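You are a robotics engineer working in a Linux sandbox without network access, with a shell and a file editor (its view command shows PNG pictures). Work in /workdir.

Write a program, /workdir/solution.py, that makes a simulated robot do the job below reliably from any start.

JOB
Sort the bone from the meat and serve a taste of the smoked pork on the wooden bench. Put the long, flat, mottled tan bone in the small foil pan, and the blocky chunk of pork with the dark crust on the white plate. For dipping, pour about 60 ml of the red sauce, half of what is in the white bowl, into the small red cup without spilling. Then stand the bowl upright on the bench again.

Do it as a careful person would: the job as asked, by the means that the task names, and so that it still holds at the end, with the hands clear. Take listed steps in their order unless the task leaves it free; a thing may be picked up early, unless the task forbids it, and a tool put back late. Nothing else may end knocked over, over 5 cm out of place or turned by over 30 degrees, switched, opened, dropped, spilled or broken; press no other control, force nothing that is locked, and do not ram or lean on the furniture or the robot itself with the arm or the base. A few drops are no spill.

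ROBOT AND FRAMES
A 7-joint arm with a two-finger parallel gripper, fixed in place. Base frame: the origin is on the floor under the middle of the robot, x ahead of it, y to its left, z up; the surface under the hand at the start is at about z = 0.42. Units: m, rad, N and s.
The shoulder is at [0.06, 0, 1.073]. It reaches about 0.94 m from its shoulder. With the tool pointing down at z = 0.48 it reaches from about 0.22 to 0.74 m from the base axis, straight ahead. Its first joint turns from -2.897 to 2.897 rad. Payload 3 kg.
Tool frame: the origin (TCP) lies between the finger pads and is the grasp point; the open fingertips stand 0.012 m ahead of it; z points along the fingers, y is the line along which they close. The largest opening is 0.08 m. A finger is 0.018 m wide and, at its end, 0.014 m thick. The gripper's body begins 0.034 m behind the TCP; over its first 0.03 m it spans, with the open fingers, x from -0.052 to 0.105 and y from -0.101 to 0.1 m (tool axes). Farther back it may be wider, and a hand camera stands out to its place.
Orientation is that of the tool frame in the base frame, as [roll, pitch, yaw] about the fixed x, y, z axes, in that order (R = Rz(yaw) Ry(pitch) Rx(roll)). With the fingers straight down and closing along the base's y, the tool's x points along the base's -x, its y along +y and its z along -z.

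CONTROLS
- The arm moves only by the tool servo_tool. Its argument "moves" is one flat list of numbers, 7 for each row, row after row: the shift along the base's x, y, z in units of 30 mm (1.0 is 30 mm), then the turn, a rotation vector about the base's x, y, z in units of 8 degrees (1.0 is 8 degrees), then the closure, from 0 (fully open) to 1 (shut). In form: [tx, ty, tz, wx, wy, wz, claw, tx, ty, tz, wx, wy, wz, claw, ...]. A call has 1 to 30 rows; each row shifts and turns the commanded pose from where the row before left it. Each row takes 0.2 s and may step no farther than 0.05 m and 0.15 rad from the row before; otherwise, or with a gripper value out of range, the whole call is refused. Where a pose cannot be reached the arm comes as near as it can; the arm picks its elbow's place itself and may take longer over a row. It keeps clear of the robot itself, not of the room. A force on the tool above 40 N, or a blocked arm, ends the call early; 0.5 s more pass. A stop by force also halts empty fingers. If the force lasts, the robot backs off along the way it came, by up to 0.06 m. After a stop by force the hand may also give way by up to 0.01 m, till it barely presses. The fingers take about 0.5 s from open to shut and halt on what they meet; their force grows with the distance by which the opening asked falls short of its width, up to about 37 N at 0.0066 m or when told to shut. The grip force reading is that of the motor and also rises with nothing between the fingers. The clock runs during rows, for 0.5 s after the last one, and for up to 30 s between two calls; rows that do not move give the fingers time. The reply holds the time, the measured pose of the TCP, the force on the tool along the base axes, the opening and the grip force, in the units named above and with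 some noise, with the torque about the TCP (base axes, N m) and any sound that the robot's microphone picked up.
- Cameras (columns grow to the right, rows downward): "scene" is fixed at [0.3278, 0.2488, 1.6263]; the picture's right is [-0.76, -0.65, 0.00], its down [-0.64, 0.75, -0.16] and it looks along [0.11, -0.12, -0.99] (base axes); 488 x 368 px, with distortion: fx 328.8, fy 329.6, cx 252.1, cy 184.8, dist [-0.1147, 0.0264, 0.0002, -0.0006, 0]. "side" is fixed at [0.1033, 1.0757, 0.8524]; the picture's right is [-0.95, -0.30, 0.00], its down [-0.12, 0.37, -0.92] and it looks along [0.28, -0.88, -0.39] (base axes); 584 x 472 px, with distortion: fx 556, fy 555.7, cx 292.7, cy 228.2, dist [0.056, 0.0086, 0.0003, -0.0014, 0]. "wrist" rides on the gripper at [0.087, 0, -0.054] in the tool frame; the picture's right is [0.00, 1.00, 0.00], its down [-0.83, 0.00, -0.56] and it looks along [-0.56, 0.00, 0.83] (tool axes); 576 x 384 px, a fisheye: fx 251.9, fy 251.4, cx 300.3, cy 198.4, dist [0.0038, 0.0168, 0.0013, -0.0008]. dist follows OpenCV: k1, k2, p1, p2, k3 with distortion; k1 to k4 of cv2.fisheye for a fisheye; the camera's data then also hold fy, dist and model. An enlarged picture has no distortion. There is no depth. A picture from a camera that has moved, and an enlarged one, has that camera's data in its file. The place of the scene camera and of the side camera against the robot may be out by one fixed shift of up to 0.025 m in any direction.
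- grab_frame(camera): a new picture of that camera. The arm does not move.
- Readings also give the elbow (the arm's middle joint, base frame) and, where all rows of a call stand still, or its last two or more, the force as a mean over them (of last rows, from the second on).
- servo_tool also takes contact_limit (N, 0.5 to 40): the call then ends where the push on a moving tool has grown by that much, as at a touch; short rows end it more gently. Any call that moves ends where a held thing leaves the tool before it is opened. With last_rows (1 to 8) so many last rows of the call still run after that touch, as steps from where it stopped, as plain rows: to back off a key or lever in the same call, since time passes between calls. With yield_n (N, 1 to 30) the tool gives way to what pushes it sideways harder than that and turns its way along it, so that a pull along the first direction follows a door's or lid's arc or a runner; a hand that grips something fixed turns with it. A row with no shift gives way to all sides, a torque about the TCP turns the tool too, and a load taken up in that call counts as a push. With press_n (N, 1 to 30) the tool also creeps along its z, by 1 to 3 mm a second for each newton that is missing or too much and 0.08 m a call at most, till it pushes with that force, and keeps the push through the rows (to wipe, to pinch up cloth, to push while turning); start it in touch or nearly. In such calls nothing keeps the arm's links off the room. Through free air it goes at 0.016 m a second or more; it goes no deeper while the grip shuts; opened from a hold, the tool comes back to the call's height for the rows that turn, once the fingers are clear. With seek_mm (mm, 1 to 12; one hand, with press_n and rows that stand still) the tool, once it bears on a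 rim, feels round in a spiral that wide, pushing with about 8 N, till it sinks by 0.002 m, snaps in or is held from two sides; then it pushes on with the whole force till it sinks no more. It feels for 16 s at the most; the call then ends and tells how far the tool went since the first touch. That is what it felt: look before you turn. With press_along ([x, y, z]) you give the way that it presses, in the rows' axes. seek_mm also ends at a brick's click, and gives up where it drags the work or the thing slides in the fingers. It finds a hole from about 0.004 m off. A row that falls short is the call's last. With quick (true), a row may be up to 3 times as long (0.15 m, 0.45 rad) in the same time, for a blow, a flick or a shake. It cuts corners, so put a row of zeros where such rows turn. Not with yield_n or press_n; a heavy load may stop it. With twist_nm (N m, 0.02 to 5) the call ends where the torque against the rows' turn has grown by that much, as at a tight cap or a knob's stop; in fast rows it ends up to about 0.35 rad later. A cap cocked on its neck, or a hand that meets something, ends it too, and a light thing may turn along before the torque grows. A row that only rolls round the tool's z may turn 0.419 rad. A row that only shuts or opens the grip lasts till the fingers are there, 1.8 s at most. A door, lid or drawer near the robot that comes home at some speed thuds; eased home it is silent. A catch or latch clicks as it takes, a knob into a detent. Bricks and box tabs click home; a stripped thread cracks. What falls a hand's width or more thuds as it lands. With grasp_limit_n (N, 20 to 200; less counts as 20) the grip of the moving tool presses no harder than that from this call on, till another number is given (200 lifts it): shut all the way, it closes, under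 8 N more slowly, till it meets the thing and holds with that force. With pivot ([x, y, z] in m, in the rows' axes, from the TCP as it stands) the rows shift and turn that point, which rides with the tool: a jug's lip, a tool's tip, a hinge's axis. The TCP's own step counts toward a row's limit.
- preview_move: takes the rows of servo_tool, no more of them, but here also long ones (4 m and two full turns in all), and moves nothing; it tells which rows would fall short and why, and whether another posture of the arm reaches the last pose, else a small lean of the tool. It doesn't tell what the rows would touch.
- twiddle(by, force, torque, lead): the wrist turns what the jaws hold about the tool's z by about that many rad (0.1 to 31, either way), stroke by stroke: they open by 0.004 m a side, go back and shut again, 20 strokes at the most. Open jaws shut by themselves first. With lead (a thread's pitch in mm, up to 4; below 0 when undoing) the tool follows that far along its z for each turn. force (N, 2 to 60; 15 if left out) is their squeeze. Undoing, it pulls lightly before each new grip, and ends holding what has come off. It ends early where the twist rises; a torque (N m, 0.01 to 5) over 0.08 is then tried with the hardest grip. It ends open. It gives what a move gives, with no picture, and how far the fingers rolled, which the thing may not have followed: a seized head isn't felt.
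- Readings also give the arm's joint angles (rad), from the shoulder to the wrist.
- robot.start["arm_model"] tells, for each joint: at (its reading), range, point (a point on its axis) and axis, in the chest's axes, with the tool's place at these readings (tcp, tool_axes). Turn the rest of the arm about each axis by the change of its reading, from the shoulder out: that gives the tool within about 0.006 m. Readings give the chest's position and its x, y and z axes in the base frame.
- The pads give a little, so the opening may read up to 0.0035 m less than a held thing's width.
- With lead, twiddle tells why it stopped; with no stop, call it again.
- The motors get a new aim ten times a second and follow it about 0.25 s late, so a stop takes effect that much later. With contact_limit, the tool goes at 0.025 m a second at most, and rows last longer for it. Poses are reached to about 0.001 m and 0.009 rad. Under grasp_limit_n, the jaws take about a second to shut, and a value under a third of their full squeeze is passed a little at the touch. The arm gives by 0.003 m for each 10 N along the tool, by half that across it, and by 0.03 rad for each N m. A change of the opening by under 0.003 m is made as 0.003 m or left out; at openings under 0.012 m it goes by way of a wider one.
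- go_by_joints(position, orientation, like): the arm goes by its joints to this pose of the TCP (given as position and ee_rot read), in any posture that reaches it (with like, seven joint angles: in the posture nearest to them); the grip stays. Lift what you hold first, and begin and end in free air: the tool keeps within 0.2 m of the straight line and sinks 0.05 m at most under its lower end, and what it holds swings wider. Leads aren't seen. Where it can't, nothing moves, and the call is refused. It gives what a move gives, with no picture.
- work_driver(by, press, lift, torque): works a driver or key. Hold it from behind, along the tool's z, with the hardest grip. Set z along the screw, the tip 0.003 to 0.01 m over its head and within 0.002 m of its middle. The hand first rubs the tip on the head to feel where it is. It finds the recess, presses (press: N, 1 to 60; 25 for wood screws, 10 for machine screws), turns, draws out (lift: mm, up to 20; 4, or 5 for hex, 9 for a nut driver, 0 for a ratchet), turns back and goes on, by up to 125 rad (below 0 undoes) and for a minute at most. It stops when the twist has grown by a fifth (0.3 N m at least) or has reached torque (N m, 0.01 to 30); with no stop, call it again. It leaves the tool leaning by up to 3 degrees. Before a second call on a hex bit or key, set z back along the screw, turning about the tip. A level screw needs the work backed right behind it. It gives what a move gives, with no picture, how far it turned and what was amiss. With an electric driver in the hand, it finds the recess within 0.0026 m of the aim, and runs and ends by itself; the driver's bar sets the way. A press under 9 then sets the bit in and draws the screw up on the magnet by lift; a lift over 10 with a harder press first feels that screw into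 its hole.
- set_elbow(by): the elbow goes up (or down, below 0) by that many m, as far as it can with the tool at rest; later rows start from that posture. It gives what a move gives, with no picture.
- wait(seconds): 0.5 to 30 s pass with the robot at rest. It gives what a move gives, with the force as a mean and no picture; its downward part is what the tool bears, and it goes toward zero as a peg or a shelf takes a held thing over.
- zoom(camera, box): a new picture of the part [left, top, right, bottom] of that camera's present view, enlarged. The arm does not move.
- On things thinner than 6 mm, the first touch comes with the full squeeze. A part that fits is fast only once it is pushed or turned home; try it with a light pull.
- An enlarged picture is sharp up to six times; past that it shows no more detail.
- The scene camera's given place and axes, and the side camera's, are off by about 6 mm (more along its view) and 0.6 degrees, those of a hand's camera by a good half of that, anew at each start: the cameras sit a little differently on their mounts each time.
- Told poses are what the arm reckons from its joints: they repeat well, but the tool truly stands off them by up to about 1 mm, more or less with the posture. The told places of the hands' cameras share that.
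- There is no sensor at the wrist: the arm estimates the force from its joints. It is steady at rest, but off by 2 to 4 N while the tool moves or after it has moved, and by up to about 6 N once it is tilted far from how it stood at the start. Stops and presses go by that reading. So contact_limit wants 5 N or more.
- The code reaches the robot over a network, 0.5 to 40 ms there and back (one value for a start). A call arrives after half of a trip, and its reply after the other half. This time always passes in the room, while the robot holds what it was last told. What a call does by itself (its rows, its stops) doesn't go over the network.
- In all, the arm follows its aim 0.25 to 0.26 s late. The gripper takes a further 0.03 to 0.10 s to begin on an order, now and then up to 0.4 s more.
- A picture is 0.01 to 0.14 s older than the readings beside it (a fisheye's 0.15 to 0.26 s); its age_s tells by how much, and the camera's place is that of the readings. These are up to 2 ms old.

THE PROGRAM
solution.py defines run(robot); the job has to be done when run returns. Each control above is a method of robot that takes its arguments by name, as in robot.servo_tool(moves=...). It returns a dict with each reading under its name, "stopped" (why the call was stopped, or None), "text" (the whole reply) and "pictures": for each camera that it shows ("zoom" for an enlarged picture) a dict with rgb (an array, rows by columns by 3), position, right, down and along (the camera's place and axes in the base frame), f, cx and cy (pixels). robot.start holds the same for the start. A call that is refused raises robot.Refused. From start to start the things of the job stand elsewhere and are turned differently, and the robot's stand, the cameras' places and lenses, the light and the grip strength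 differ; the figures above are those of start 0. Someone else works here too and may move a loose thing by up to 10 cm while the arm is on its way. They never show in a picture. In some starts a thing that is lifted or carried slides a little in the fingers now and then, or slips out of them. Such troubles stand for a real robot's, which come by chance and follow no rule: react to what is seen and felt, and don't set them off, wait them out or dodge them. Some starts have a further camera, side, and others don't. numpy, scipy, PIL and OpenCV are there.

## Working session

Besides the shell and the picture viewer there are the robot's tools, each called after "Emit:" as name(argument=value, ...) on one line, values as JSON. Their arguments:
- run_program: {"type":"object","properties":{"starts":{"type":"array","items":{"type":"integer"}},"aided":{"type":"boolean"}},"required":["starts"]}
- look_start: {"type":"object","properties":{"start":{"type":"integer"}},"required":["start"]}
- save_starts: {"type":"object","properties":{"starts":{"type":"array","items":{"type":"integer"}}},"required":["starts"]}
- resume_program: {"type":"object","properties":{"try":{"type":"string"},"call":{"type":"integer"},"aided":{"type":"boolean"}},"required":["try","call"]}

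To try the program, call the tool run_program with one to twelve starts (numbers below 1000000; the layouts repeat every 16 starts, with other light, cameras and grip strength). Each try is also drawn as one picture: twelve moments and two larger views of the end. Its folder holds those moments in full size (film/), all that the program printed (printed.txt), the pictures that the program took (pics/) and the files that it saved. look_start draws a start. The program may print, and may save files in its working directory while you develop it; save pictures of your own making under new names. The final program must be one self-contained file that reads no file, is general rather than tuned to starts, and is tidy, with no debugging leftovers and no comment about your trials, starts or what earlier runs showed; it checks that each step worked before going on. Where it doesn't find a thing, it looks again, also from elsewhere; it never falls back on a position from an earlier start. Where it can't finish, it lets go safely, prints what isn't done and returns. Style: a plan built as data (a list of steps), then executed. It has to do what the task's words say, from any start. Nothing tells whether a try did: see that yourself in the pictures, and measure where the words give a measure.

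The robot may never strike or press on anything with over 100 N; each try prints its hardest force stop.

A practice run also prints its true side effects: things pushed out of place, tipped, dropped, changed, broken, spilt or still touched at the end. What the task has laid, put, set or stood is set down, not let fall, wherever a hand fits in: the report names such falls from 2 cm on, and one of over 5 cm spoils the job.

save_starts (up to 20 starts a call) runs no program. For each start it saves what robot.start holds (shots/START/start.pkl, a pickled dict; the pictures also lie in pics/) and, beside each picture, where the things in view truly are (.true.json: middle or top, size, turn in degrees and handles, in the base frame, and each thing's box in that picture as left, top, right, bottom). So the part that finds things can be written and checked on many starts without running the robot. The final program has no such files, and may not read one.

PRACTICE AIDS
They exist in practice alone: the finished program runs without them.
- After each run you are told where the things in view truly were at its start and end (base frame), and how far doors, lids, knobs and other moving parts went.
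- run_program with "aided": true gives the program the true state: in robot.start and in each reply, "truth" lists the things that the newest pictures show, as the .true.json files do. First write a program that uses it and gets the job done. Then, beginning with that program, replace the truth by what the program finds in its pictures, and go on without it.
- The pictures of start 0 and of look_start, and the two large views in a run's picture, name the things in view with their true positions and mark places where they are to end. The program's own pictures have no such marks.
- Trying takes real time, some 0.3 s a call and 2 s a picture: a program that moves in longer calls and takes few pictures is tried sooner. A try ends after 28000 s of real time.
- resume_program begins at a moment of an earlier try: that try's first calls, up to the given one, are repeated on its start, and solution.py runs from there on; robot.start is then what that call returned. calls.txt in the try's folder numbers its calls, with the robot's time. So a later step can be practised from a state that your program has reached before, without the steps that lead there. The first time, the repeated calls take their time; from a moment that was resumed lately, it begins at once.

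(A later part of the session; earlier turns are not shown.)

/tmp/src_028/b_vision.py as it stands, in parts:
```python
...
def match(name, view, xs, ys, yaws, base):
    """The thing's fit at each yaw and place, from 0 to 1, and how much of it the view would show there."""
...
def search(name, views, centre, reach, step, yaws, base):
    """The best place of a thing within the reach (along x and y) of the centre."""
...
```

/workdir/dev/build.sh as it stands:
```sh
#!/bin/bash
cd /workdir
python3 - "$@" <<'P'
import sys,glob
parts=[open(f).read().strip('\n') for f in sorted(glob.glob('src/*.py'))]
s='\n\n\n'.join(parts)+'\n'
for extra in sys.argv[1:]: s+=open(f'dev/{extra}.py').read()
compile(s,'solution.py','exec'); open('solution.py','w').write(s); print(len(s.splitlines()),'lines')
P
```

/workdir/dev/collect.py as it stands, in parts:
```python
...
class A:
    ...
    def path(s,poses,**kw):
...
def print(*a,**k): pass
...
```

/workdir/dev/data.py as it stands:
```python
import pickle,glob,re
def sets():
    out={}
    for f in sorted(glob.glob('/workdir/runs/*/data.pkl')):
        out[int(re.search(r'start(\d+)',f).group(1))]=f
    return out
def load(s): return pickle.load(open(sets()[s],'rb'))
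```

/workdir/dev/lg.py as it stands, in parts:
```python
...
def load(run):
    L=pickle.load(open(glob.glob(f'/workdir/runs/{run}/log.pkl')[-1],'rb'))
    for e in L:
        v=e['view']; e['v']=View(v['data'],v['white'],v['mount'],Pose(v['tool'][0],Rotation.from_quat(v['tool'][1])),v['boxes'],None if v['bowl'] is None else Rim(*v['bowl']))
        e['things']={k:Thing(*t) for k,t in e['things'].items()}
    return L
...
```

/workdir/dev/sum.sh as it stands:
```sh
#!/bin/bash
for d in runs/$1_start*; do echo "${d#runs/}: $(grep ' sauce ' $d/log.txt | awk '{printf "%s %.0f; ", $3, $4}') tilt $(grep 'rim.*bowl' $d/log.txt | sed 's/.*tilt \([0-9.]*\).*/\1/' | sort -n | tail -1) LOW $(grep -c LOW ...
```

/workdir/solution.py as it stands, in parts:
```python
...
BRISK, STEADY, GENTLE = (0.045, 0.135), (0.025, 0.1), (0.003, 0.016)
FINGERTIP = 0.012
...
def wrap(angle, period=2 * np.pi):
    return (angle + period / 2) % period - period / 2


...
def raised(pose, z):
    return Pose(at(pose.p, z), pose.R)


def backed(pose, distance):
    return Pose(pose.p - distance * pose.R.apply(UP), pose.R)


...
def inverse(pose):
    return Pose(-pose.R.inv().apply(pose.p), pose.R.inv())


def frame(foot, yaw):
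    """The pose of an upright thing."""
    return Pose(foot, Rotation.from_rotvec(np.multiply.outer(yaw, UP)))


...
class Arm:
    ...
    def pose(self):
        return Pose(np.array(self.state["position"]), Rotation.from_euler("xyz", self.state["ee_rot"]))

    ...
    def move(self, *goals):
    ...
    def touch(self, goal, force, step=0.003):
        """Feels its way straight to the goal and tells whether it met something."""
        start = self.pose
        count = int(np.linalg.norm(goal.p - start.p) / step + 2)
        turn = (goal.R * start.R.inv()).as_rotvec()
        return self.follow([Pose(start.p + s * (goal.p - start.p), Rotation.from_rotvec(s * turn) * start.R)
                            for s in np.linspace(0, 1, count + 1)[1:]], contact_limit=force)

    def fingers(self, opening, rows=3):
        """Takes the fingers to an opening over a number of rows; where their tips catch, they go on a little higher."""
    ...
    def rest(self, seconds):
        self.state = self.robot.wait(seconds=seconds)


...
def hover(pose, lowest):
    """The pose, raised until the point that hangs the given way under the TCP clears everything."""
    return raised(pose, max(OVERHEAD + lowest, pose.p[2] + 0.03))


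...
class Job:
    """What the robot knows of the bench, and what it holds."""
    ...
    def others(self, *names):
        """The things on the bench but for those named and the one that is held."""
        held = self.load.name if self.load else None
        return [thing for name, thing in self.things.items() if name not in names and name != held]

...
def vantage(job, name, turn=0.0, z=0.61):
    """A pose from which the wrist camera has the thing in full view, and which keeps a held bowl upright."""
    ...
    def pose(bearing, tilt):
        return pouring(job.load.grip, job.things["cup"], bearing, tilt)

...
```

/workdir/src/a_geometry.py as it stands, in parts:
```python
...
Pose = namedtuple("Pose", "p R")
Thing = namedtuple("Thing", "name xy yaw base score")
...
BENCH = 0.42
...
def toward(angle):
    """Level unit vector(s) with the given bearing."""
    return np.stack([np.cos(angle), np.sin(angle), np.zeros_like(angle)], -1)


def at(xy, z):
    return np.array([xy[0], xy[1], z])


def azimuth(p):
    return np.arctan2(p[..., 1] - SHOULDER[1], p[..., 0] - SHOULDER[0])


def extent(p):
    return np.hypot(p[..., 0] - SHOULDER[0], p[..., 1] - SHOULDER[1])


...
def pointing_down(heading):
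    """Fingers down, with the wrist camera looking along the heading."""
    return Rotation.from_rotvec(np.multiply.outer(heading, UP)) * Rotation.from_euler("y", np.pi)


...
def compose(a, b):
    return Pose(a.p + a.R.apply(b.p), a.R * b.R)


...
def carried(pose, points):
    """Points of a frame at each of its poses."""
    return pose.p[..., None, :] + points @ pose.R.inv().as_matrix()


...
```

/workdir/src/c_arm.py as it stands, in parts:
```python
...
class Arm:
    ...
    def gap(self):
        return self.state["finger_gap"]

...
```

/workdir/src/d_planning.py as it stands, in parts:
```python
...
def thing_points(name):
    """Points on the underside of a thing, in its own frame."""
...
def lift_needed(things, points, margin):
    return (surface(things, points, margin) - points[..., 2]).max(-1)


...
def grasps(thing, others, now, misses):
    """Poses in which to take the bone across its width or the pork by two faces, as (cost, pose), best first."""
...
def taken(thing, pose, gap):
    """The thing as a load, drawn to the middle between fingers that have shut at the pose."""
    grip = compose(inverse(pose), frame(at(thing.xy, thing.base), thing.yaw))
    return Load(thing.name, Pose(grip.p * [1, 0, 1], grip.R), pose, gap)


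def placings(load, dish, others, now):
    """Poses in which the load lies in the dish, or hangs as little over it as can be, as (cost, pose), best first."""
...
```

Emit:
run_program(starts=[70,86,80,90,88,77,78,79], aided=true)

```text
start 70: the program ran to its end; ended at 525 s after 208 calls; force stops 0; side effects: pork right bone tipped; picture: runs/039_start70/film.png
truly, at the start (base frame, m): shoulder bone middle [0.38, 0.437, 0.426], turned 0.0 degrees; small foil water pan middle [0.58, 0.437, 0.445], turned -90.0 degrees; piece of pork middle [0.623, 0.082, 0.447], turned 73.0 degrees; side plate middle [0.554, -0.351, 0.43], turned 2.0 degrees; sauce bowl middle [0.411, 0.159, 0.451], turned -49.0 degrees; ramekin middle [0.329, -0.067, 0.443], turned -100.0 degrees; right deck bench top [0.49, -0.15, 0.42], turned -90.0 degrees; meat claw middle [0.45, 0.665, 0.431], turned -90.0 degrees
truly, at the end (base frame, m): shoulder bone middle [0.568, 0.441, 0.43], turned 92.0 degrees; small foil water pan middle [0.58, 0.437, 0.445], turned -90.0 degrees; piece of pork middle [0.554, -0.353, 0.453], turned 62.0 degrees; side plate middle [0.554, -0.351, 0.43], turned 2.0 degrees; sauce bowl middle [0.409, 0.16, 0.451], turned -50.0 degrees; ramekin middle [0.329, -0.067, 0.443], turned -100.0 degrees; right deck bench top [0.49, -0.15, 0.42], turned -90.0 degrees
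Trying to put the bone in the foil pan: a move was stopped in row 6: the held thing left the tool.
While letting go: the bone slipped out of the fingers.
About 55 ml of sauce are in the cup.
The job is done.

start 86: the program ran to its end; ended at 572 s after 208 calls; force stops 0; side effects: none; picture: runs/039_start86/film.png
truly, at the start (base frame, m): shoulder bone middle [0.38, 0.437, 0.426], turned 0.0 degrees; small foil water pan middle [0.58, 0.437, 0.445], turned -90.0 degrees; piece of pork middle [0.623, 0.082, 0.447], turned 73.0 degrees; side plate middle [0.554, -0.351, 0.43], turned 2.0 degrees; sauce bowl middle [0.411, 0.159, 0.451], turned -49.0 degrees; ramekin middle [0.329, -0.067, 0.443], turned -100.0 degrees; right deck bench top [0.49, -0.15, 0.42], turned -90.0 degrees
truly, at the end (base frame, m): shoulder bone middle [0.582, 0.431, 0.43], turned -92.0 degrees; small foil water pan middle [0.58, 0.437, 0.445], turned -90.0 degrees; piece of pork middle [0.554, -0.353, 0.453], turned 60.0 degrees; side plate middle [0.554, -0.351, 0.43], turned 2.0 degrees; sauce bowl middle [0.414, 0.156, 0.451], turned -50.0 degrees; ramekin middle [0.329, -0.067, 0.443], turned -100.0 degrees; right deck bench top [0.49, -0.15, 0.42], turned -90.0 degrees
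About 59 ml of sauce are in the cup.
The job is done.

start 80: the program ran to its end; ended at 464 s after 184 calls; force stops 0; side effects: none; picture: runs/039_start80/film.png
truly, at the start (base frame, m): shoulder bone middle [0.347, 0.209, 0.426], turned 2.0 degrees; small foil water pan middle [0.603, 0.352, 0.445], turned -119.0 degrees; piece of pork middle [0.59, 0.064, 0.447], turned -133.0 degrees; side plate middle [0.579, -0.309, 0.43], turned 96.0 degrees; sauce bowl middle [0.428, 0.021, 0.451], turned -75.0 degrees; ramekin middle [0.336, -0.188, 0.443], turned -35.0 degrees; right deck bench top [0.49, 0.15, 0.42], turned -90.0 degrees
truly, at the end (base frame, m): shoulder bone middle [0.604, 0.349, 0.43], turned 33.0 degrees; small foil water pan middle [0.603, 0.352, 0.445], turned -119.0 degrees; piece of pork middle [0.578, -0.312, 0.453], turned -120.0 degrees; side plate middle [0.579, -0.309, 0.43], turned 96.0 degrees; sauce bowl middle [0.43, 0.018, 0.451], turned -64.0 degrees; ramekin middle [0.336, -0.188, 0.443], turned -35.0 degrees; right deck bench top [0.49, 0.15, 0.42], turned -90.0 degrees
About 54 ml of sauce are in the cup.
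The job is done.

start 90: the program ran to its end; ended at 470 s after 197 calls; force stops 0; side effects: none; picture: runs/039_start90/film.png
truly, at the start (base frame, m): shoulder bone middle [0.568, 0.03, 0.426], turned -45.0 degrees; small foil water pan middle [0.709, -0.111, 0.445], turned -135.0 degrees; piece of pork middle [0.58, -0.211, 0.447], turned 138.0 degrees; side plate middle [0.194, -0.436, 0.43], turned -115.0 degrees; sauce bowl middle [0.429, -0.089, 0.451], turned 39.0 degrees; ramekin middle [0.33, -0.267, 0.443], turned 93.0 degrees; right deck bench top [0.24, -0.453, 0.42], turned -135.0 degrees
truly, at the end (base frame, m): shoulder bone middle [0.709, -0.105, 0.43], turned -121.0 degrees; small foil water pan middle [0.709, -0.111, 0.445], turned -135.0 degrees; piece of pork middle [0.197, -0.439, 0.453], turned 22.0 degrees; side plate middle [0.194, -0.436, 0.43], turned -115.0 degrees; sauce bowl middle [0.429, -0.093, 0.451], turned 41.0 degrees; ramekin middle [0.33, -0.267, 0.443], turned 93.0 degrees; right deck bench top [0.24, -0.453, 0.42], turned -135.0 degrees
About 57 ml of sauce are in the cup.
The job is done.

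start 88: the program ran to its end; ended at 528 s after 237 calls; force stops 0; side effects: none; picture: runs/039_start88/film.png
truly, at the start (base frame, m): shoulder bone middle [0.41, 0.389, 0.426], turned -4.0 degrees; small foil water pan middle [0.63, 0.372, 0.445], turned -90.0 degrees; piece of pork middle [0.629, 0.143, 0.447], turned -42.0 degrees; side plate middle [0.432, -0.29, 0.43], turned -70.0 degrees; sauce bowl middle [0.444, 0.236, 0.451], turned -84.0 degrees; ramekin middle [0.398, 0.021, 0.443], turned -42.0 degrees; right deck bench top [0.54, -0.1, 0.42], turned -90.0 degrees
truly, at the end (base frame, m): shoulder bone middle [0.639, 0.363, 0.43], turned 65.0 degrees; small foil water pan middle [0.636, 0.371, 0.445], turned -92.0 degrees; piece of pork middle [0.431, -0.289, 0.453], turned -41.0 degrees; side plate middle [0.432, -0.29, 0.43], turned -70.0 degrees; sauce bowl middle [0.445, 0.239, 0.451], turned -81.0 degrees; ramekin middle [0.398, 0.021, 0.443], turned -42.0 degrees; right deck bench top [0.54, -0.1, 0.42], turned -90.0 degrees
Trying to put the bone in the foil pan: a move was stopped in row 13: the held thing left the tool.
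While letting go: the bone slipped out of the fingers.
Trying to put the bone in the foil pan: a move was stopped in row 5: the held thing left the tool.
While letting go: the bone slipped out of the fingers.
Trying to put the pork on the plate: a move was stopped in row 6: the held thing left the tool.
While letting go: the pork slipped out of the fingers.
About 58 ml of sauce are in the cup.
The job is done.

start 77: the program ran to its end; ended at 423 s after 176 calls; force stops 0; side effects: none; picture: runs/039_start77/film.png
truly, at the start (base frame, m): shoulder bone middle [0.453, 0.403, 0.426], turned -99.0 degrees; small foil water pan middle [0.614, 0.324, 0.445], turned -85.0 degrees; piece of pork middle [0.696, -0.115, 0.447], turned 82.0 degrees; side plate middle [0.43, -0.244, 0.43], turned -90.0 degrees; sauce bowl middle [0.415, 0.122, 0.451], turned -176.0 degrees; ramekin middle [0.583, 0.027, 0.443], turned -11.0 degrees; right deck bench top [0.54, 0.1, 0.42], turned -90.0 degrees
truly, at the end (base frame, m): shoulder bone middle [0.614, 0.321, 0.43], turned -77.0 degrees; small foil water pan middle [0.614, 0.324, 0.445], turned -85.0 degrees; piece of pork middle [0.429, -0.248, 0.453], turned 60.0 degrees; side plate middle [0.43, -0.244, 0.43], turned -90.0 degrees; sauce bowl middle [0.416, 0.125, 0.451], turned -171.0 degrees; ramekin middle [0.583, 0.027, 0.443], turned -11.0 degrees; right deck bench top [0.54, 0.1, 0.42], turned -90.0 degrees
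About 61 ml of sauce are in the cup.
The job is done.

start 78: the program ran to its end; ended at 451 s after 188 calls; force stops 0; side effects: none; picture: runs/039_start78/film.png
truly, at the start (base frame, m): shoulder bone middle [0.38, 0.436, 0.426], turned 0.0 degrees; small foil water pan middle [0.623, 0.351, 0.445], turned -92.0 degrees; piece of pork middle [0.566, 0.142, 0.447], turned -117.0 degrees; side plate middle [0.539, -0.22, 0.43], turned -27.0 degrees; sauce bowl middle [0.359, 0.177, 0.451], turned -73.0 degrees; ramekin middle [0.58, 0.038, 0.443], turned 179.0 degrees; right deck bench top [0.49, -0.15, 0.42], turned -90.0 degrees
truly, at the end (base frame, m): shoulder bone middle [0.627, 0.348, 0.43], turned 64.0 degrees; small foil water pan middle [0.623, 0.351, 0.445], turned -93.0 degrees; piece of pork middle [0.54, -0.222, 0.453], turned 156.0 degrees; side plate middle [0.539, -0.22, 0.43], turned -27.0 degrees; sauce bowl middle [0.36, 0.178, 0.451], turned -81.0 degrees; ramekin middle [0.58, 0.038, 0.443], turned 179.0 degrees; right deck bench top [0.49, -0.15, 0.42], turned -90.0 degrees
About 58 ml of sauce are in the cup.
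The job is done.

start 79: the program ran to its end; ended at 504 s after 198 calls; force stops 1, the hardest at 40 N; side effects: none; picture: runs/039_start79/film.png
truly, at the start (base frame, m): shoulder bone middle [0.357, 0.25, 0.426], turned 148.0 degrees; small foil water pan middle [0.633, 0.303, 0.445], turned -82.0 degrees; piece of pork middle [0.641, 0.053, 0.447], turned 149.0 degrees; side plate middle [0.523, -0.462, 0.43], turned 32.0 degrees; sauce bowl middle [0.394, 0.049, 0.451], turned -180.0 degrees; ramekin middle [0.433, -0.197, 0.443], turned -30.0 degrees; right deck bench top [0.49, -0.15, 0.42], turned -90.0 degrees; meat claw middle [0.45, 0.391, 0.431], turned -90.0 degrees
truly, at the end (base frame, m): shoulder bone middle [0.632, 0.3, 0.43], turned 108.0 degrees; small foil water pan middle [0.633, 0.303, 0.445], turned -82.0 degrees; piece of pork middle [0.522, -0.463, 0.453], turned 135.0 degrees; side plate middle [0.523, -0.462, 0.43], turned 32.0 degrees; sauce bowl middle [0.396, 0.046, 0.451], turned -171.0 degrees; ramekin middle [0.433, -0.197, 0.443], turned -30.0 degrees; right deck bench top [0.49, -0.15, 0.42], turned -90.0 degrees
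Trying to put the bone in the foil pan: a move was stopped in row 6: the held thing left the tool.
While letting go: the bone slipped out of the fingers.
About 58 ml of sauce are in the cup.
The job is done.
```

```bash
cd /workdir && dev/sum.sh 039; cat > dev/slips.py <<'P'
import sys,re,glob,pickle,numpy as np
for f in sorted(glob.glob('runs/*/log.txt')):
    L=open(f).read().split('\n')
    idx=[i for i,l in enumerate(L) if 'left the tool' in l and l.startswith('   #')]
    if not idx: continue
    try: log=pickle.load(open(f.replace('.txt','.pkl'),'rb'))
    except Exception: continue
    for i in idx:
        m=re.match(r'   #(\d+) t(\S+) n(\d+) p(\[.*?\]) e(\[.*?\])',L[i]); n=int(m[1]); p=np.array(eval(m[4]))
        step=[l for l in L[:i] if '==' in l][-1]
        name='shoulder bone' if 'bone' in step else 'piece of pork' if 'pork' in step else None
        if name!='shoulder bone': continue
        prev=[l for l in L[:i] if l.startswith('   #')][-1]; q=re.match(r'   #(\d+) t(\S+) n(\d+) p(\[.*?\]) e(\[.*?\]).*gap(\S+)',prev)
        before=[e for e in log if e['call']<n][-1]['truth'].get(name); after=[e for e in log if e['call']>n]
        if not before or len(after)<2: continue
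        a=after[1]['truth'][name]
        g=np.array(eval(q[4])); yaw=np.radians(before['yaw'])
        al=(g[:2]-before['centre'][:2])@[np.cos(yaw),np.sin(yaw)]
        print(f[5:16],n,step.split()[2][:4],re.search(r'row \d+',L[i])[0],'of',m[3],f"z{p[2]:.3f} from z{g[2]:.3f} gap{q[6]} al{al*1e3:.0f} e{q[5]} | flew {np.round((np.array(a['centre'][:2])-before['centre'][:2])*1e3)} dyaw {(a['yaw']-before['yaw']+180)%360-180:.0f} tilt {before['tilt']}->{a['tilt']}")
P
python3 dev/slips.py
```

```text
039_start70: bowl 113; cup 41; cup 57; bowl 50; cup 55;  tilt 42.9 LOW 4 prev 0 mincup 0.57   86.9 TROUBLE a move was stopped in row 6: the held thing left the tool;
039_start77: bowl 116; cup 39; cup 62; bowl 47; cup 61;  tilt 43.0 LOW 0 prev 0 mincup 0.55 
039_start78: bowl 116; cup 41; cup 61; bowl 52; cup 58;  tilt 42.9 LOW 0 prev 0 mincup 0.56 
039_start79: bowl 113; cup 44; cup 58; bowl 50; cup 58;  tilt 42.8 LOW 0 prev 0 mincup 0.62   74.1 TROUBLE a move was stopped in row 6: the held thing left the tool;
039_start80: bowl 113; cup 50; cup 56; bowl 50; cup 54;  tilt 41.6 LOW 0 prev 0 mincup 0.50 
039_start86: bowl 113; cup 41; cup 60; bowl 50; cup 59;  tilt 43.3 LOW 8 prev 0 mincup 0.59 
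039_start88: bowl 111; cup 42; cup 59; bowl 50; cup 58;  tilt 43.2 LOW 2 prev 0 mincup 0.43   68.6 TROUBLE a move was stopped in row 13: the held thing left the tool; 104.3 TROUBLE a move was stopped in row 5: the held thing left the tool; 188.7 TROUBLE a move was stopped in row 6: the held thing left the tool;
039_start90: bowl 113; cup 42; cup 60; bowl 50; cup 57;  tilt 49.2 LOW 1 prev 0 mincup 0.53 
009_start35 66 pick row 3 of 4 z0.509 from z0.447 gap0.0181 al-27 e[3.127, -0.148, -2.824] | flew [ -2. -15.] dyaw -8 tilt 4->4
009_start35 82 pick row 2 of 4 z0.495 from z0.446 gap0.0177 al-24 e[-3.079, -0.152, -2.971] | flew [-4.  7.] dyaw -10 tilt 4->4
009_start36 31 pick row 3 of 4 z0.516 from z0.446 gap0.018 al-23 e[-3.06, 0.007, -2.417] | flew [2. 8.] dyaw -4 tilt 4->4
009_start36 45 pick row 3 of 4 z0.509 from z0.444 gap0.0191 al-24 e[-3.058, 0.002, -2.487] | flew [-2.  9.] dyaw 0 tilt 4->4
009_start36 77 pick row 3 of 4 z0.498 from z0.443 gap0.0189 al-28 e[-3.065, 0.003, -2.621] | flew [  6. -10.] dyaw -1 tilt 4->4
009_start36 91 pick row 3 of 4 z0.498 from z0.443 gap0.0198 al-24 e[-3.066, 0.005, -2.618] | flew [-1.  6.] dyaw -2 tilt 4->4
019_start33 35 put_ row 6 of 11 z0.515 from z0.514 gap0.0446 al22 e[-3.138, 0.0, -1.049] | flew [49. 29.] dyaw -15 tilt 4->4
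023_start64 30 pick row 6 of 6 z0.514 from z0.433 gap0.0382 al-5 e[3.138, 0.003, -3.105] | flew [-6. -5.] dyaw -4 tilt 4->4
024_start71 35 pick row 6 of 6 z0.514 from z0.432 gap0.0271 al-49 e[3.138, -0.002, -2.477] | flew [ 12. -44.] dyaw 6 tilt 4->175
028_start70 39 put_ row 5 of 26 z0.527 from z0.514 gap0.0272 al-48 e[-3.141, -0.002, -3.14] | flew [ 9. -3.] dyaw -4 tilt 4->4
028_start70 56 put_ row 7 of 30 z0.527 from z0.515 gap0.0279 al-45 e[-3.141, -0.004, 3.042] | flew [41. -8.] dyaw 16 tilt 4->4
039_start70 37 pick row 6 of 6 z0.515 from z0.433 gap0.0272 al-48 e[-3.142, -0.001, 3.14] | flew [-24. -35.] dyaw 12 tilt 4->175
039_start79 32 pick row 6 of 6 z0.515 from z0.433 gap0.0391 al-1 e[3.138, 0.0, 2.588] | flew [-6.  4.] dyaw 18 tilt 4->4
039_start88 34 put_ row 13 of 26 z0.535 from z0.522 gap0.029 al-42 e[-3.141, 0.194, 3.075] | flew [63. 43.] dyaw 45 tilt 4->4
039_start88 53 pick row 5 of 6 z0.513 from z0.432 gap0.0307 al-35 e[3.141, -0.002, -2.44] | flew [-12.   2.] dyaw -7 tilt 4->4
```

```bash
cd /workdir && cat > dev/ev10.py <<'P'
import sys,time;sys.path.insert(0,'dev')
import data,numpy as np
exec('\n'.join(open(f'src/{f}.py').read() for f in('a_geometry','b_vision','c_arm','d_planning')))
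N={'bone':'shoulder bone','pan':'small foil water pan','pork':'piece of pork','bowl':'sauce bowl','cup':'ramekin','plate':'side plate'}
d=np.degrees
def ranked(poses, cost, n=[30]):
    return [(cost[k], Pose(poses.p[k], poses.R[int(k)])) for k in np.argsort(cost)[:n[0]] if cost[k] < 0.5]
for s in range(16,32):
    T=data.load(s)[3][2]; th={n:Thing(n,np.array(T[N[n]]['centre'][:2]),np.radians(T[N[n]]['yaw']),BENCH,1) for n in N}
    b,pan=th['bone'],th['pan']; oth=[th['pork'],th['bowl'],th['cup'],th['plate']]; now=Pose(at(b.xy,.6),pointing_down(azimuth(b.xy)))
    ranked.__defaults__[0][0]=400
    G=grasps(b,oth+[pan],now,0); ranked.__defaults__[0][0]=1
    best={}; cnt={}
    for c,g in G:
        al=int(round((g.p[:2]-b.xy)@toward(b.yaw)[:2]*100)); cnt[al]=cnt.get(al,0)+1
        if cnt[al]>5: continue
        ld=taken(b,g,.045); w=placings(ld,pan,oth,g)
        if not w: continue
        lying=compose(w[0][1],ld.grip); drop=-lift_needed([pan],carried(lying,thing_points('bone')),0.)
        c0=c-0.15*abs(al/100-.01)
        if al not in best or c0+w[0][0]<best[al][0]: best[al]=(c0+w[0][0],c0,drop,lying.p[2]-BENCH)
    print(s%16,f"ext{extent(pan.xy):.2f}",' '.join(f"{al:+d}:{v[0]*1e3:.0f}({v[1]*1e3:.0f},d{v[2]*1e3:.0f})" for al,v in sorted(best.items())),flush=True)
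P
time python3 dev/ev10.py
```

```text
0 ext0.65 -4:29(11,d12) -3:27(10,d11) -2:24(8,d10) -1:27(10,d11) +0:28(7,d14) +1:30(6,d10) +2:37(8,d12) +3:41(8,d15) +4:38(8,d12)
1 ext0.62 -4:36(14,d12) -3:32(12,d11) -2:30(11,d10) -1:26(9,d11) +0:25(8,d10) +1:25(8,d11) +2:26(7,d12) +3:27(7,d13) +4:29(6,d14)
2 ext0.62 -4:31(12,d12) -3:30(9,d13) -2:28(8,d12) -1:27(8,d11) +0:26(8,d11) +1:27(8,d11) +2:24(4,d12) +3:25(7,d11) +4:27(4,d14)
3 ext0.67 -4:44(3,d18) -3:53(7,d21) -2:67(22,d20) -1:91(44,d22) +0:130(81,d19)
4 ext0.68 -4:132(97,d17) -3:136(97,d18) -2:142(97,d16) -1:147(97,d-0) +0:146(97,d15) +1:154(97,d7) +2:151(97,d18) +3:147(96,d15) +4:140(96,d15)
5 ext0.69 -4:125(80,d10) -3:150(107,d9)
6 ext0.68 -4:35(3,d15) -3:40(3,d16) -2:46(3,d16) -1:50(3,d19) +0:50(3,d15) +1:55(9,d14) +2:48(9,d16) +3:41(12,d14) +4:38(8,d10)
7 ext0.69 -4:47(1,d18) -3:51(1,d20) -2:57(1,d28) -1:55(1,d23) +0:58(1,d20) +1:65(4,d26) +2:62(6,d19) +3:60(7,d21) +4:76(25,d16)
8 ext0.68 -4:87(52,d20) -3:163(125,d18)
9 ext0.64 -4:105(75,d13) -3:278(249,d17)
10 ext0.66 -4:61(35,d16) -3:58(35,d14) -2:55(32,d14) -1:58(32,d12) +0:61(32,d12) +1:61(32,d11) +2:59(31,d11) +3:46(19,d14) +4:44(14,d15)
11 ext0.65 -4:36(16,d12) -3:32(12,d11) -2:32(13,d11) -1:31(4,d9) +0:28(6,d15) +1:28(13,d10) +2:28(13,d10) +3:35(19,d10) +4:36(20,d11)
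12 ext0.54 -4:123(105,d13) -3:123(105,d12) -2:92(75,d12) -1:82(65,d11) +0:52(31,d13) +1:45(23,d13) +2:45(24,d13) +3:34(19,d10) +4:27(11,d10)
13 ext0.64 -4:94(65,d14) -3:105(80,d12) -2:125(103,d9) -1:135(110,d12) +0:141(122,d12) +1:121(102,d12)
14 ext0.66 -4:29(3,d11) -3:29(3,d11) -2:30(3,d12) -1:35(3,d14) +0:35(3,d12) +1:38(6,d13) +2:35(3,d11) +3:29(3,d10) +4:26(3,d12)
15 ext0.65 -4:34(16,d10) -3:29(10,d9) -2:23(4,d9) -1:26(4,d12) +0:31(5,d15) +1:27(6,d12) +2:25(7,d9) +3:28(10,d9) +4:33(14,d10)
real	1m22.870s
user	1m11.418s
sys	0m9.131s
```

```bash
cd /workdir && cat > dev/exp_flip.py <<'P'

_N={'bone':'shoulder bone','pan':'small foil water pan','pork':'piece of pork','bowl':'sauce bowl','cup':'ramekin','plate':'side plate'}
def ranked(poses, cost):
    return [(cost[k], Pose(poses.p[k], poses.R[int(k)])) for k in np.argsort(cost)[:400] if cost[k] < 0.5]
def run(robot):
    job=Job(robot); arm=job.arm; T={t['name']:t for t in robot.start['truth']}
    def upd():
        for t in robot.grab_frame(camera='wrist')['truth']: T[t['name']]=t
        for n in _N:
            if _N[n] in T: job.things[n]=Thing(n,np.array(T[_N[n]]['centre'][:2]),np.radians(T[_N[n]]['yaw']),BENCH,1.)
        return T[_N['bone']]
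    upd(); home=None; slips=0
    arm.move(vantage(job,'bone'))
    for k in range(LIFTS):
        t0=upd(); b=job.things['bone']
        if t0['centre'][2]>.431 or t0['tilt']>20: break
        G=grasps(b,job.others('bone'),arm.pose,0)
        G=[g for c,g in G if abs((g.p[:2]-b.xy)@toward(b.yaw)[:2]-ALONG)<.004 and c<.2]
        if not G: print('none',end=' '); break
        g=G[0]; arm.pace=BRISK
        try:
            arm.move(hover(g,FINGERTIP)); arm.fingers(.066,1); arm.move(backed(g,.008)); arm.touch(g,5,.0007)
            arm.state=robot.servo_tool(moves=[0.]*7 and [0.]*6+[arm.claw],grasp_limit_n=FORCE)
            arm.fingers(0.,6); arm.fingers(0.,1); at0=arm.pose; f=arm.state['finger_force']
            arm.pace=PACE; up=raised(at0,at0.p[2]+LIFT)
            side=Pose(up.p+.05*toward(b.yaw+np.pi/2),up.R)
            try:
                arm.move(up); arm.move(side,up,side,up); arm.move(raised(at0,at0.p[2]+.002)); arm.fingers(.066,3); print('.',end='')
            except Trouble as e:
                z=arm.pose.p[2]; here=arm.pose.p; arm.rest(.5); arm.pace=BRISK; arm.move(vantage(job,'bone')); t=upd()
                d=(np.array(t['centre'][:2])-b.xy-(here-at0.p)[:2])*1e3
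                print(f"[F{f:.0f} z{z:.3f} u{d@toward(b.yaw)[:2]:.0f} v{d@toward(b.yaw+np.pi/2)[:2]:.0f} y{wrap(t['yaw']-t0['yaw'],360):.0f} tilt{t['tilt']}]",end='')
            arm.pace=BRISK; arm.move(vantage(job,'bone'))
        except Trouble as e: print(e); break
P
dev/build.sh exp_flip; echo "LIFTS=8;ALONG=-.04;FORCE=200;PACE=STEADY;LIFT=.082" >> solution.py
```

```text
1340 lines
```

Emit:
run_program(starts=[70,71,88,79], aided=true)

```text
start 70: the program ran to its end; ended at 201 s after 111 calls; force stops 2, the hardest at 40 N; side effects: none; picture: runs/040_start70/film.png
truly, at the start (base frame, m): shoulder bone middle [0.38, 0.437, 0.426], turned 0.0 degrees; small foil water pan middle [0.58, 0.437, 0.445], turned -90.0 degrees; piece of pork middle [0.623, 0.082, 0.447], turned 73.0 degrees; side plate middle [0.554, -0.351, 0.43], turned 2.0 degrees; sauce bowl middle [0.411, 0.159, 0.451], turned -49.0 degrees; ramekin middle [0.329, -0.067, 0.443], turned -100.0 degrees; right deck bench top [0.49, -0.15, 0.42], turned -90.0 degrees; meat claw middle [0.45, 0.665, 0.431], turned -90.0 degrees
truly, at the end (base frame, m): shoulder bone middle [0.357, 0.458, 0.426], turned -45.0 degrees; small foil water pan middle [0.58, 0.437, 0.445], turned -90.0 degrees; piece of pork middle [0.623, 0.082, 0.447], turned 73.0 degrees; side plate middle [0.554, -0.351, 0.43], turned 2.0 degrees; sauce bowl middle [0.411, 0.159, 0.451], turned -49.0 degrees; ramekin middle [0.329, -0.067, 0.443], turned -100.0 degrees; right deck bench top [0.49, -0.15, 0.42], turned -90.0 degrees; meat claw middle [0.45, 0.665, 0.431], turned -90.0 degrees
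.[F40 z0.515 u-5 v-19 y-42 tilt4]....[F40 z0.503 u-3 v-3 y-3 tilt4][F40 z0.511 u-4 v-12 y0 tilt4]

start 71: the program ran to its end; ended at 171 s after 106 calls; force stops 0; side effects: pork right bone was dropped, not set down; shoulder bone was let fall 5 cm into its place; picture: runs/040_start71/film.png
truly, at the start (base frame, m): shoulder bone middle [0.336, 0.529, 0.426], turned 38.0 degrees; small foil water pan middle [0.542, 0.487, 0.445], turned -76.0 degrees; piece of pork middle [0.606, 0.186, 0.447], turned 171.0 degrees; side plate middle [0.54, -0.155, 0.43], turned 142.0 degrees; sauce bowl middle [0.442, 0.255, 0.451], turned -166.0 degrees; ramekin middle [0.399, 0.095, 0.443], turned -25.0 degrees; right deck bench top [0.49, 0.25, 0.42], turned -90.0 degrees
truly, at the end (base frame, m): shoulder bone middle [0.333, 0.49, 0.426], turned 47.0 degrees; small foil water pan middle [0.542, 0.487, 0.445], turned -76.0 degrees; piece of pork middle [0.606, 0.186, 0.447], turned 171.0 degrees; side plate middle [0.54, -0.155, 0.43], turned 142.0 degrees; sauce bowl middle [0.442, 0.255, 0.451], turned -166.0 degrees; ramekin middle [0.399, 0.095, 0.443], turned -25.0 degrees; right deck bench top [0.49, 0.25, 0.42], turned -90.0 degrees; meat claw middle [0.45, 0.705, 0.431], turned -90.0 degrees
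......[F37 z0.506 u-4 v1 y-8 tilt4][F38 z0.514 u-19 v-31 y16 tilt4]

start 88: the program ran to its end; ended at 224 s after 106 calls; force stops 0; side effects: none; picture: runs/040_start88/film.png
truly, at the start (base frame, m): shoulder bone middle [0.41, 0.389, 0.426], turned -4.0 degrees; small foil water pan middle [0.63, 0.372, 0.445], turned -90.0 degrees; piece of pork middle [0.629, 0.143, 0.447], turned -42.0 degrees; side plate middle [0.432, -0.29, 0.43], turned -70.0 degrees; sauce bowl middle [0.444, 0.236, 0.451], turned -84.0 degrees; ramekin middle [0.398, 0.021, 0.443], turned -42.0 degrees; right deck bench top [0.54, -0.1, 0.42], turned -90.0 degrees
truly, at the end (base frame, m): shoulder bone middle [0.409, 0.391, 0.426], turned -7.0 degrees; small foil water pan middle [0.63, 0.372, 0.445], turned -90.0 degrees; piece of pork middle [0.629, 0.143, 0.447], turned -42.0 degrees; side plate middle [0.432, -0.29, 0.43], turned -70.0 degrees; sauce bowl middle [0.444, 0.236, 0.451], turned -84.0 degrees; ramekin middle [0.398, 0.021, 0.443], turned -42.0 degrees; right deck bench top [0.54, -0.1, 0.42], turned -90.0 degrees; meat claw middle [0.5, 0.6, 0.431], turned -90.0 degrees
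.......[F38 z0.513 u-4 v-3 y-5 tilt4]

start 79: the program ran to its end; ended at 75 s after 42 calls; force stops 0; side effects: pork right bone tipped; shoulder bone was let fall 3 cm into its place; picture: runs/040_start79/film.png
truly, at the start (base frame, m): shoulder bone middle [0.357, 0.25, 0.426], turned 148.0 degrees; small foil water pan middle [0.633, 0.303, 0.445], turned -82.0 degrees; piece of pork middle [0.641, 0.053, 0.447], turned 149.0 degrees; side plate middle [0.523, -0.462, 0.43], turned 32.0 degrees; sauce bowl middle [0.394, 0.049, 0.451], turned -180.0 degrees; ramekin middle [0.433, -0.197, 0.443], turned -30.0 degrees; right deck bench top [0.49, -0.15, 0.42], turned -90.0 degrees; meat claw middle [0.45, 0.391, 0.431], turned -90.0 degrees
truly, at the end (base frame, m): shoulder bone middle [0.391, 0.275, 0.426], turned 159.0 degrees; small foil water pan middle [0.633, 0.303, 0.445], turned -82.0 degrees; piece of pork middle [0.641, 0.053, 0.447], turned 149.0 degrees; side plate middle [0.523, -0.462, 0.43], turned 32.0 degrees; sauce bowl middle [0.394, 0.049, 0.451], turned -180.0 degrees; ramekin middle [0.433, -0.197, 0.443], turned -30.0 degrees; right deck bench top [0.49, -0.15, 0.42], turned -90.0 degrees; meat claw middle [0.45, 0.391, 0.431], turned -90.0 degrees
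..[F34 z0.515 u-15 v-40 y12 tilt175]
```

```bash
cd /workdir && cat > dev/exp_flip.py <<'P'

_N={'bone':'shoulder bone','pan':'small foil water pan','pork':'piece of pork','bowl':'sauce bowl','cup':'ramekin','plate':'side plate'}
def ranked(poses, cost):
    return [(cost[k], Pose(poses.p[k], poses.R[int(k)])) for k in np.argsort(cost)[:400] if cost[k] < 0.5]
def run(robot):
    job=Job(robot); arm=job.arm; T={t['name']:t for t in robot.start['truth']}
    def upd():
        for t in robot.grab_frame(camera='wrist')['truth']: T[t['name']]=t
        for n in _N:
            if _N[n] in T: job.things[n]=Thing(n,np.array(T[_N[n]]['centre'][:2]),np.radians(T[_N[n]]['yaw']),BENCH,1.)
        return T[_N['bone']]
    upd(); home=job.things['bone']; res={}
    arm.move(vantage(job,'bone'))
    for k in range(LIFTS):
        t0=upd(); b=job.things['bone']; V=VARIANTS[k%len(VARIANTS)]; ALONG,FORCE,LIFT,slow=V; r=res.setdefault(V,[0,[]])
        if t0['centre'][2]>.431 or 20<t0['tilt']<160: print('odd',t0['tilt']); break
        G=grasps(b,job.others('bone'),arm.pose,0)
        G=[g for c,g in G if abs((g.p[:2]-b.xy)@toward(b.yaw)[:2]-ALONG)<.004 and c<.2]
        if not G: continue
        g=G[0]; arm.pace=BRISK
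        try:
            arm.move(hover(g,FINGERTIP)); arm.fingers(.066,1); arm.move(backed(g,.004)); arm.touch(g,5,.001)
            arm.state=robot.servo_tool(moves=[0.]*6+[arm.claw],grasp_limit_n=FORCE)
            arm.fingers(0.,6); arm.fingers(0.,1); at0=arm.pose; f=arm.state['finger_force']
            if arm.gap<.015: arm.fingers(.066); arm.move(vantage(job,'bone')); print('miss',end=' '); continue
            arm.pace=(STEADY[0]/slow,STEADY[1]); up=raised(at0,at0.p[2]+LIFT)
            dest=compose(frame(at(home.xy,BENCH),home.yaw),compose(inverse(frame(at(b.xy,BENCH),b.yaw)),at0))
            over=raised(dest,up.p[2]); r[0]+=1
            try:
                arm.move(up); arm.move(over); arm.move(raised(dest,at0.p[2]+.002)); arm.fingers(.066,3)
            except Trouble as e:
                z=arm.pose.p[2]; here=arm.pose.p; arm.rest(.5); arm.pace=BRISK; arm.move(vantage(job,'bone')); t=upd()
                d=(np.array(t['centre'][:2])-b.xy-(here-at0.p)[:2])*1e3
                r[1].append(f"z{z*1e3:.0f}v{d@toward(b.yaw+np.pi/2)[:2]:.0f}"+('FLIP' if abs(t['tilt']-t0['tilt'])>90 else ''))
            arm.pace=BRISK; arm.move(vantage(job,'bone'))
        except Trouble as e: print(e); break
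    for V,r in res.items(): print(V,r[0],' '.join(r[1]))
P
dev/build.sh exp_flip; echo "LIFTS=75;VARIANTS=[(-.04,200,.082,1),(-.04,20,.082,1),(0.,200,.082,1)]" >> solution.py
```

```text
1343 lines
```

Emit:
run_program(starts=[70,71,79], aided=true)

```text
start 70: the program ran to its end; ended at 1520 s after 1007 calls; force stops 15, the hardest at 40 N; side effects: pork right bone tipped; picture: runs/041_start70/film.png
truly, at the start (base frame, m): shoulder bone middle [0.38, 0.437, 0.426], turned 0.0 degrees; small foil water pan middle [0.58, 0.437, 0.445], turned -90.0 degrees; piece of pork middle [0.623, 0.082, 0.447], turned 73.0 degrees; side plate middle [0.554, -0.351, 0.43], turned 2.0 degrees; sauce bowl middle [0.411, 0.159, 0.451], turned -49.0 degrees; ramekin middle [0.329, -0.067, 0.443], turned -100.0 degrees; right deck bench top [0.49, -0.15, 0.42], turned -90.0 degrees; meat claw middle [0.45, 0.665, 0.431], turned -90.0 degrees
truly, at the end (base frame, m): shoulder bone middle [0.379, 0.437, 0.426], turned 0.0 degrees; small foil water pan middle [0.58, 0.437, 0.445], turned -90.0 degrees; piece of pork middle [0.623, 0.082, 0.447], turned 73.0 degrees; side plate middle [0.554, -0.351, 0.43], turned 2.0 degrees; sauce bowl middle [0.411, 0.159, 0.451], turned -49.0 degrees; ramekin middle [0.329, -0.067, 0.443], turned -100.0 degrees; right deck bench top [0.49, -0.15, 0.42], turned -90.0 degrees; meat claw middle [0.45, 0.665, 0.431], turned -90.0 degrees
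(-0.04, 200, 0.082, 1) 25 z514v-27FLIP
(-0.04, 20, 0.082, 1) 25 z507v-10 z511v8
(0.0, 200, 0.082, 1) 25 z515v-1 z513v2 z514v3 z514v-51

start 71: the program ran to its end; ended at 1329 s after 989 calls; force stops 6, the hardest at 40 N; side effects: pork right bone tipped; picture: runs/041_start71/film.png
truly, at the start (base frame, m): shoulder bone middle [0.336, 0.529, 0.426], turned 38.0 degrees; small foil water pan middle [0.542, 0.487, 0.445], turned -76.0 degrees; piece of pork middle [0.606, 0.186, 0.447], turned 171.0 degrees; side plate middle [0.54, -0.155, 0.43], turned 142.0 degrees; sauce bowl middle [0.442, 0.255, 0.451], turned -166.0 degrees; ramekin middle [0.399, 0.095, 0.443], turned -25.0 degrees; right deck bench top [0.49, 0.25, 0.42], turned -90.0 degrees
truly, at the end (base frame, m): shoulder bone middle [0.336, 0.529, 0.426], turned 38.0 degrees; small foil water pan middle [0.542, 0.487, 0.445], turned -76.0 degrees; piece of pork middle [0.606, 0.186, 0.447], turned 171.0 degrees; side plate middle [0.54, -0.155, 0.43], turned 142.0 degrees; sauce bowl middle [0.442, 0.255, 0.451], turned -166.0 degrees; ramekin middle [0.399, 0.095, 0.443], turned -25.0 degrees; right deck bench top [0.49, 0.25, 0.42], turned -90.0 degrees; meat claw middle [0.45, 0.705, 0.431], turned -90.0 degrees
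(-0.04, 200, 0.082, 1) 25 z514v-46FLIP z514v-1
(-0.04, 20, 0.082, 1) 25 z508v-7 z508v-4
(0.0, 200, 0.082, 1) 25 z514v-3 z512v-4 z510v-4 z506v-8 z505v-3 z505v-2 z514v-1 z511v-9 z514v4

start 79: the program ran to its end; ended at 1625 s after 991 calls; force stops 6, the hardest at 40 N; side effects: pork right bone tipped; picture: runs/041_start79/film.png
truly, at the start (base frame, m): shoulder bone middle [0.357, 0.25, 0.426], turned 148.0 degrees; small foil water pan middle [0.633, 0.303, 0.445], turned -82.0 degrees; piece of pork middle [0.641, 0.053, 0.447], turned 149.0 degrees; side plate middle [0.523, -0.462, 0.43], turned 32.0 degrees; sauce bowl middle [0.394, 0.049, 0.451], turned -180.0 degrees; ramekin middle [0.433, -0.197, 0.443], turned -30.0 degrees; right deck bench top [0.49, -0.15, 0.42], turned -90.0 degrees; meat claw middle [0.45, 0.391, 0.431], turned -90.0 degrees
truly, at the end (base frame, m): shoulder bone middle [0.357, 0.251, 0.426], turned 149.0 degrees; small foil water pan middle [0.633, 0.303, 0.445], turned -82.0 degrees; piece of pork middle [0.641, 0.053, 0.447], turned 149.0 degrees; side plate middle [0.523, -0.462, 0.43], turned 32.0 degrees; sauce bowl middle [0.394, 0.049, 0.451], turned -180.0 degrees; ramekin middle [0.433, -0.197, 0.443], turned -30.0 degrees; right deck bench top [0.49, -0.15, 0.42], turned -90.0 degrees; meat claw middle [0.45, 0.391, 0.431], turned -90.0 degrees
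(-0.04, 200, 0.082, 1) 25 z515v-11 z502v-8 z511v8 z503v4 z511v3 z507v5
(-0.04, 20, 0.082, 1) 25 z503v-10 z514v-45FLIP
(0.0, 200, 0.082, 1) 25 z445v-14 z506v-5
```

```bash
cd /workdir; dev/build.sh exp_flip; echo "LIFTS=90;VARIANTS=[(.04,200,.082,1),(-.02,200,.082,1),(-.03,200,.082,1)]" >> solution.py
```

```text
1343 lines
```

Emit:
run_program(starts=[70,71,79], aided=true)

```text
start 70: the program ran to its end; ended at 46 s after 16 calls; force stops 0; side effects: pork right bone tipped; pork right bone was dropped, not set down; shoulder bone was let fall 16 cm into its place; picture: runs/042_start70/film.png
truly, at the start (base frame, m): shoulder bone middle [0.38, 0.437, 0.426], turned 0.0 degrees; small foil water pan middle [0.58, 0.437, 0.445], turned -90.0 degrees; piece of pork middle [0.623, 0.082, 0.447], turned 73.0 degrees; side plate middle [0.554, -0.351, 0.43], turned 2.0 degrees; sauce bowl middle [0.411, 0.159, 0.451], turned -49.0 degrees; ramekin middle [0.329, -0.067, 0.443], turned -100.0 degrees; right deck bench top [0.49, -0.15, 0.42], turned -90.0 degrees; meat claw middle [0.45, 0.665, 0.431], turned -90.0 degrees
truly, at the end (base frame, m): shoulder bone middle [0.358, 0.412, 0.49], turned 65.0 degrees; small foil water pan middle [0.58, 0.437, 0.445], turned -90.0 degrees; piece of pork middle [0.623, 0.082, 0.447], turned 73.0 degrees; side plate middle [0.554, -0.351, 0.43], turned 2.0 degrees; sauce bowl middle [0.411, 0.159, 0.451], turned -49.0 degrees; ramekin middle [0.329, -0.067, 0.443], turned -100.0 degrees; right deck bench top [0.49, -0.15, 0.42], turned -90.0 degrees; meat claw middle [0.45, 0.665, 0.431], turned -90.0 degrees
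odd 79
(0.04, 200, 0.082, 1) 1 
(-0.02, 200, 0.082, 1) 0

start 71: the program ran to its end; ended at 540 s after 366 calls; force stops 1, the hardest at 40 N; side effects: pork right bone tipped; pork right bone was dropped, not set down; shoulder bone was let fall 12 cm into its place; picture: runs/042_start71/film.png
truly, at the start (base frame, m): shoulder bone middle [0.336, 0.529, 0.426], turned 38.0 degrees; small foil water pan middle [0.542, 0.487, 0.445], turned -76.0 degrees; piece of pork middle [0.606, 0.186, 0.447], turned 171.0 degrees; side plate middle [0.54, -0.155, 0.43], turned 142.0 degrees; sauce bowl middle [0.442, 0.255, 0.451], turned -166.0 degrees; ramekin middle [0.399, 0.095, 0.443], turned -25.0 degrees; right deck bench top [0.49, 0.25, 0.42], turned -90.0 degrees
truly, at the end (base frame, m): shoulder bone middle [0.396, 0.565, 0.429], turned 47.0 degrees; small foil water pan middle [0.542, 0.487, 0.445], turned -76.0 degrees; piece of pork middle [0.606, 0.186, 0.447], turned 171.0 degrees; side plate middle [0.54, -0.155, 0.43], turned 142.0 degrees; sauce bowl middle [0.442, 0.255, 0.451], turned -166.0 degrees; ramekin middle [0.399, 0.095, 0.443], turned -25.0 degrees; right deck bench top [0.49, 0.25, 0.42], turned -90.0 degrees; meat claw middle [0.45, 0.705, 0.431], turned -90.0 degrees
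a move was stopped in row 7: the held thing left the tool
(0.04, 200, 0.082, 1) 10 z515v-7 z516v-22FLIP z494v16 z515v-5 z514v30
(-0.02, 200, 0.082, 1) 9 z502v6
(-0.03, 200, 0.082, 1) 9 z506v2

start 79: the program ran to its end; ended at 1981 s after 1188 calls; force stops 6, the hardest at 40 N; side effects: shoulder bone was let fall 4 cm into its place; picture: runs/042_start79/film.png
truly, at the start (base frame, m): shoulder bone middle [0.357, 0.25, 0.426], turned 148.0 degrees; small foil water pan middle [0.633, 0.303, 0.445], turned -82.0 degrees; piece of pork middle [0.641, 0.053, 0.447], turned 149.0 degrees; side plate middle [0.523, -0.462, 0.43], turned 32.0 degrees; sauce bowl middle [0.394, 0.049, 0.451], turned -180.0 degrees; ramekin middle [0.433, -0.197, 0.443], turned -30.0 degrees; right deck bench top [0.49, -0.15, 0.42], turned -90.0 degrees; meat claw middle [0.45, 0.391, 0.431], turned -90.0 degrees
truly, at the end (base frame, m): shoulder bone middle [0.356, 0.25, 0.426], turned 149.0 degrees; small foil water pan middle [0.633, 0.303, 0.445], turned -82.0 degrees; piece of pork middle [0.641, 0.053, 0.447], turned 149.0 degrees; side plate middle [0.523, -0.462, 0.43], turned 32.0 degrees; sauce bowl middle [0.394, 0.049, 0.451], turned -180.0 degrees; ramekin middle [0.433, -0.197, 0.443], turned -30.0 degrees; right deck bench top [0.49, -0.15, 0.42], turned -90.0 degrees; meat claw middle [0.447, 0.384, 0.431], turned -90.0 degrees
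(0.04, 200, 0.082, 1) 30 z515v-3 z509v7 z486v-10 z452v29 z513v1 z443v11
(-0.02, 200, 0.082, 1) 30 z509v2 z510v3 z506v-9 z514v-0 z505v-7 z482v11 z505v2 z514v-50FLIP
(-0.03, 200, 0.082, 1) 30 z507v-8 z511v0 z509v-8 z514v-26FLIP z480v1 z510v8
```

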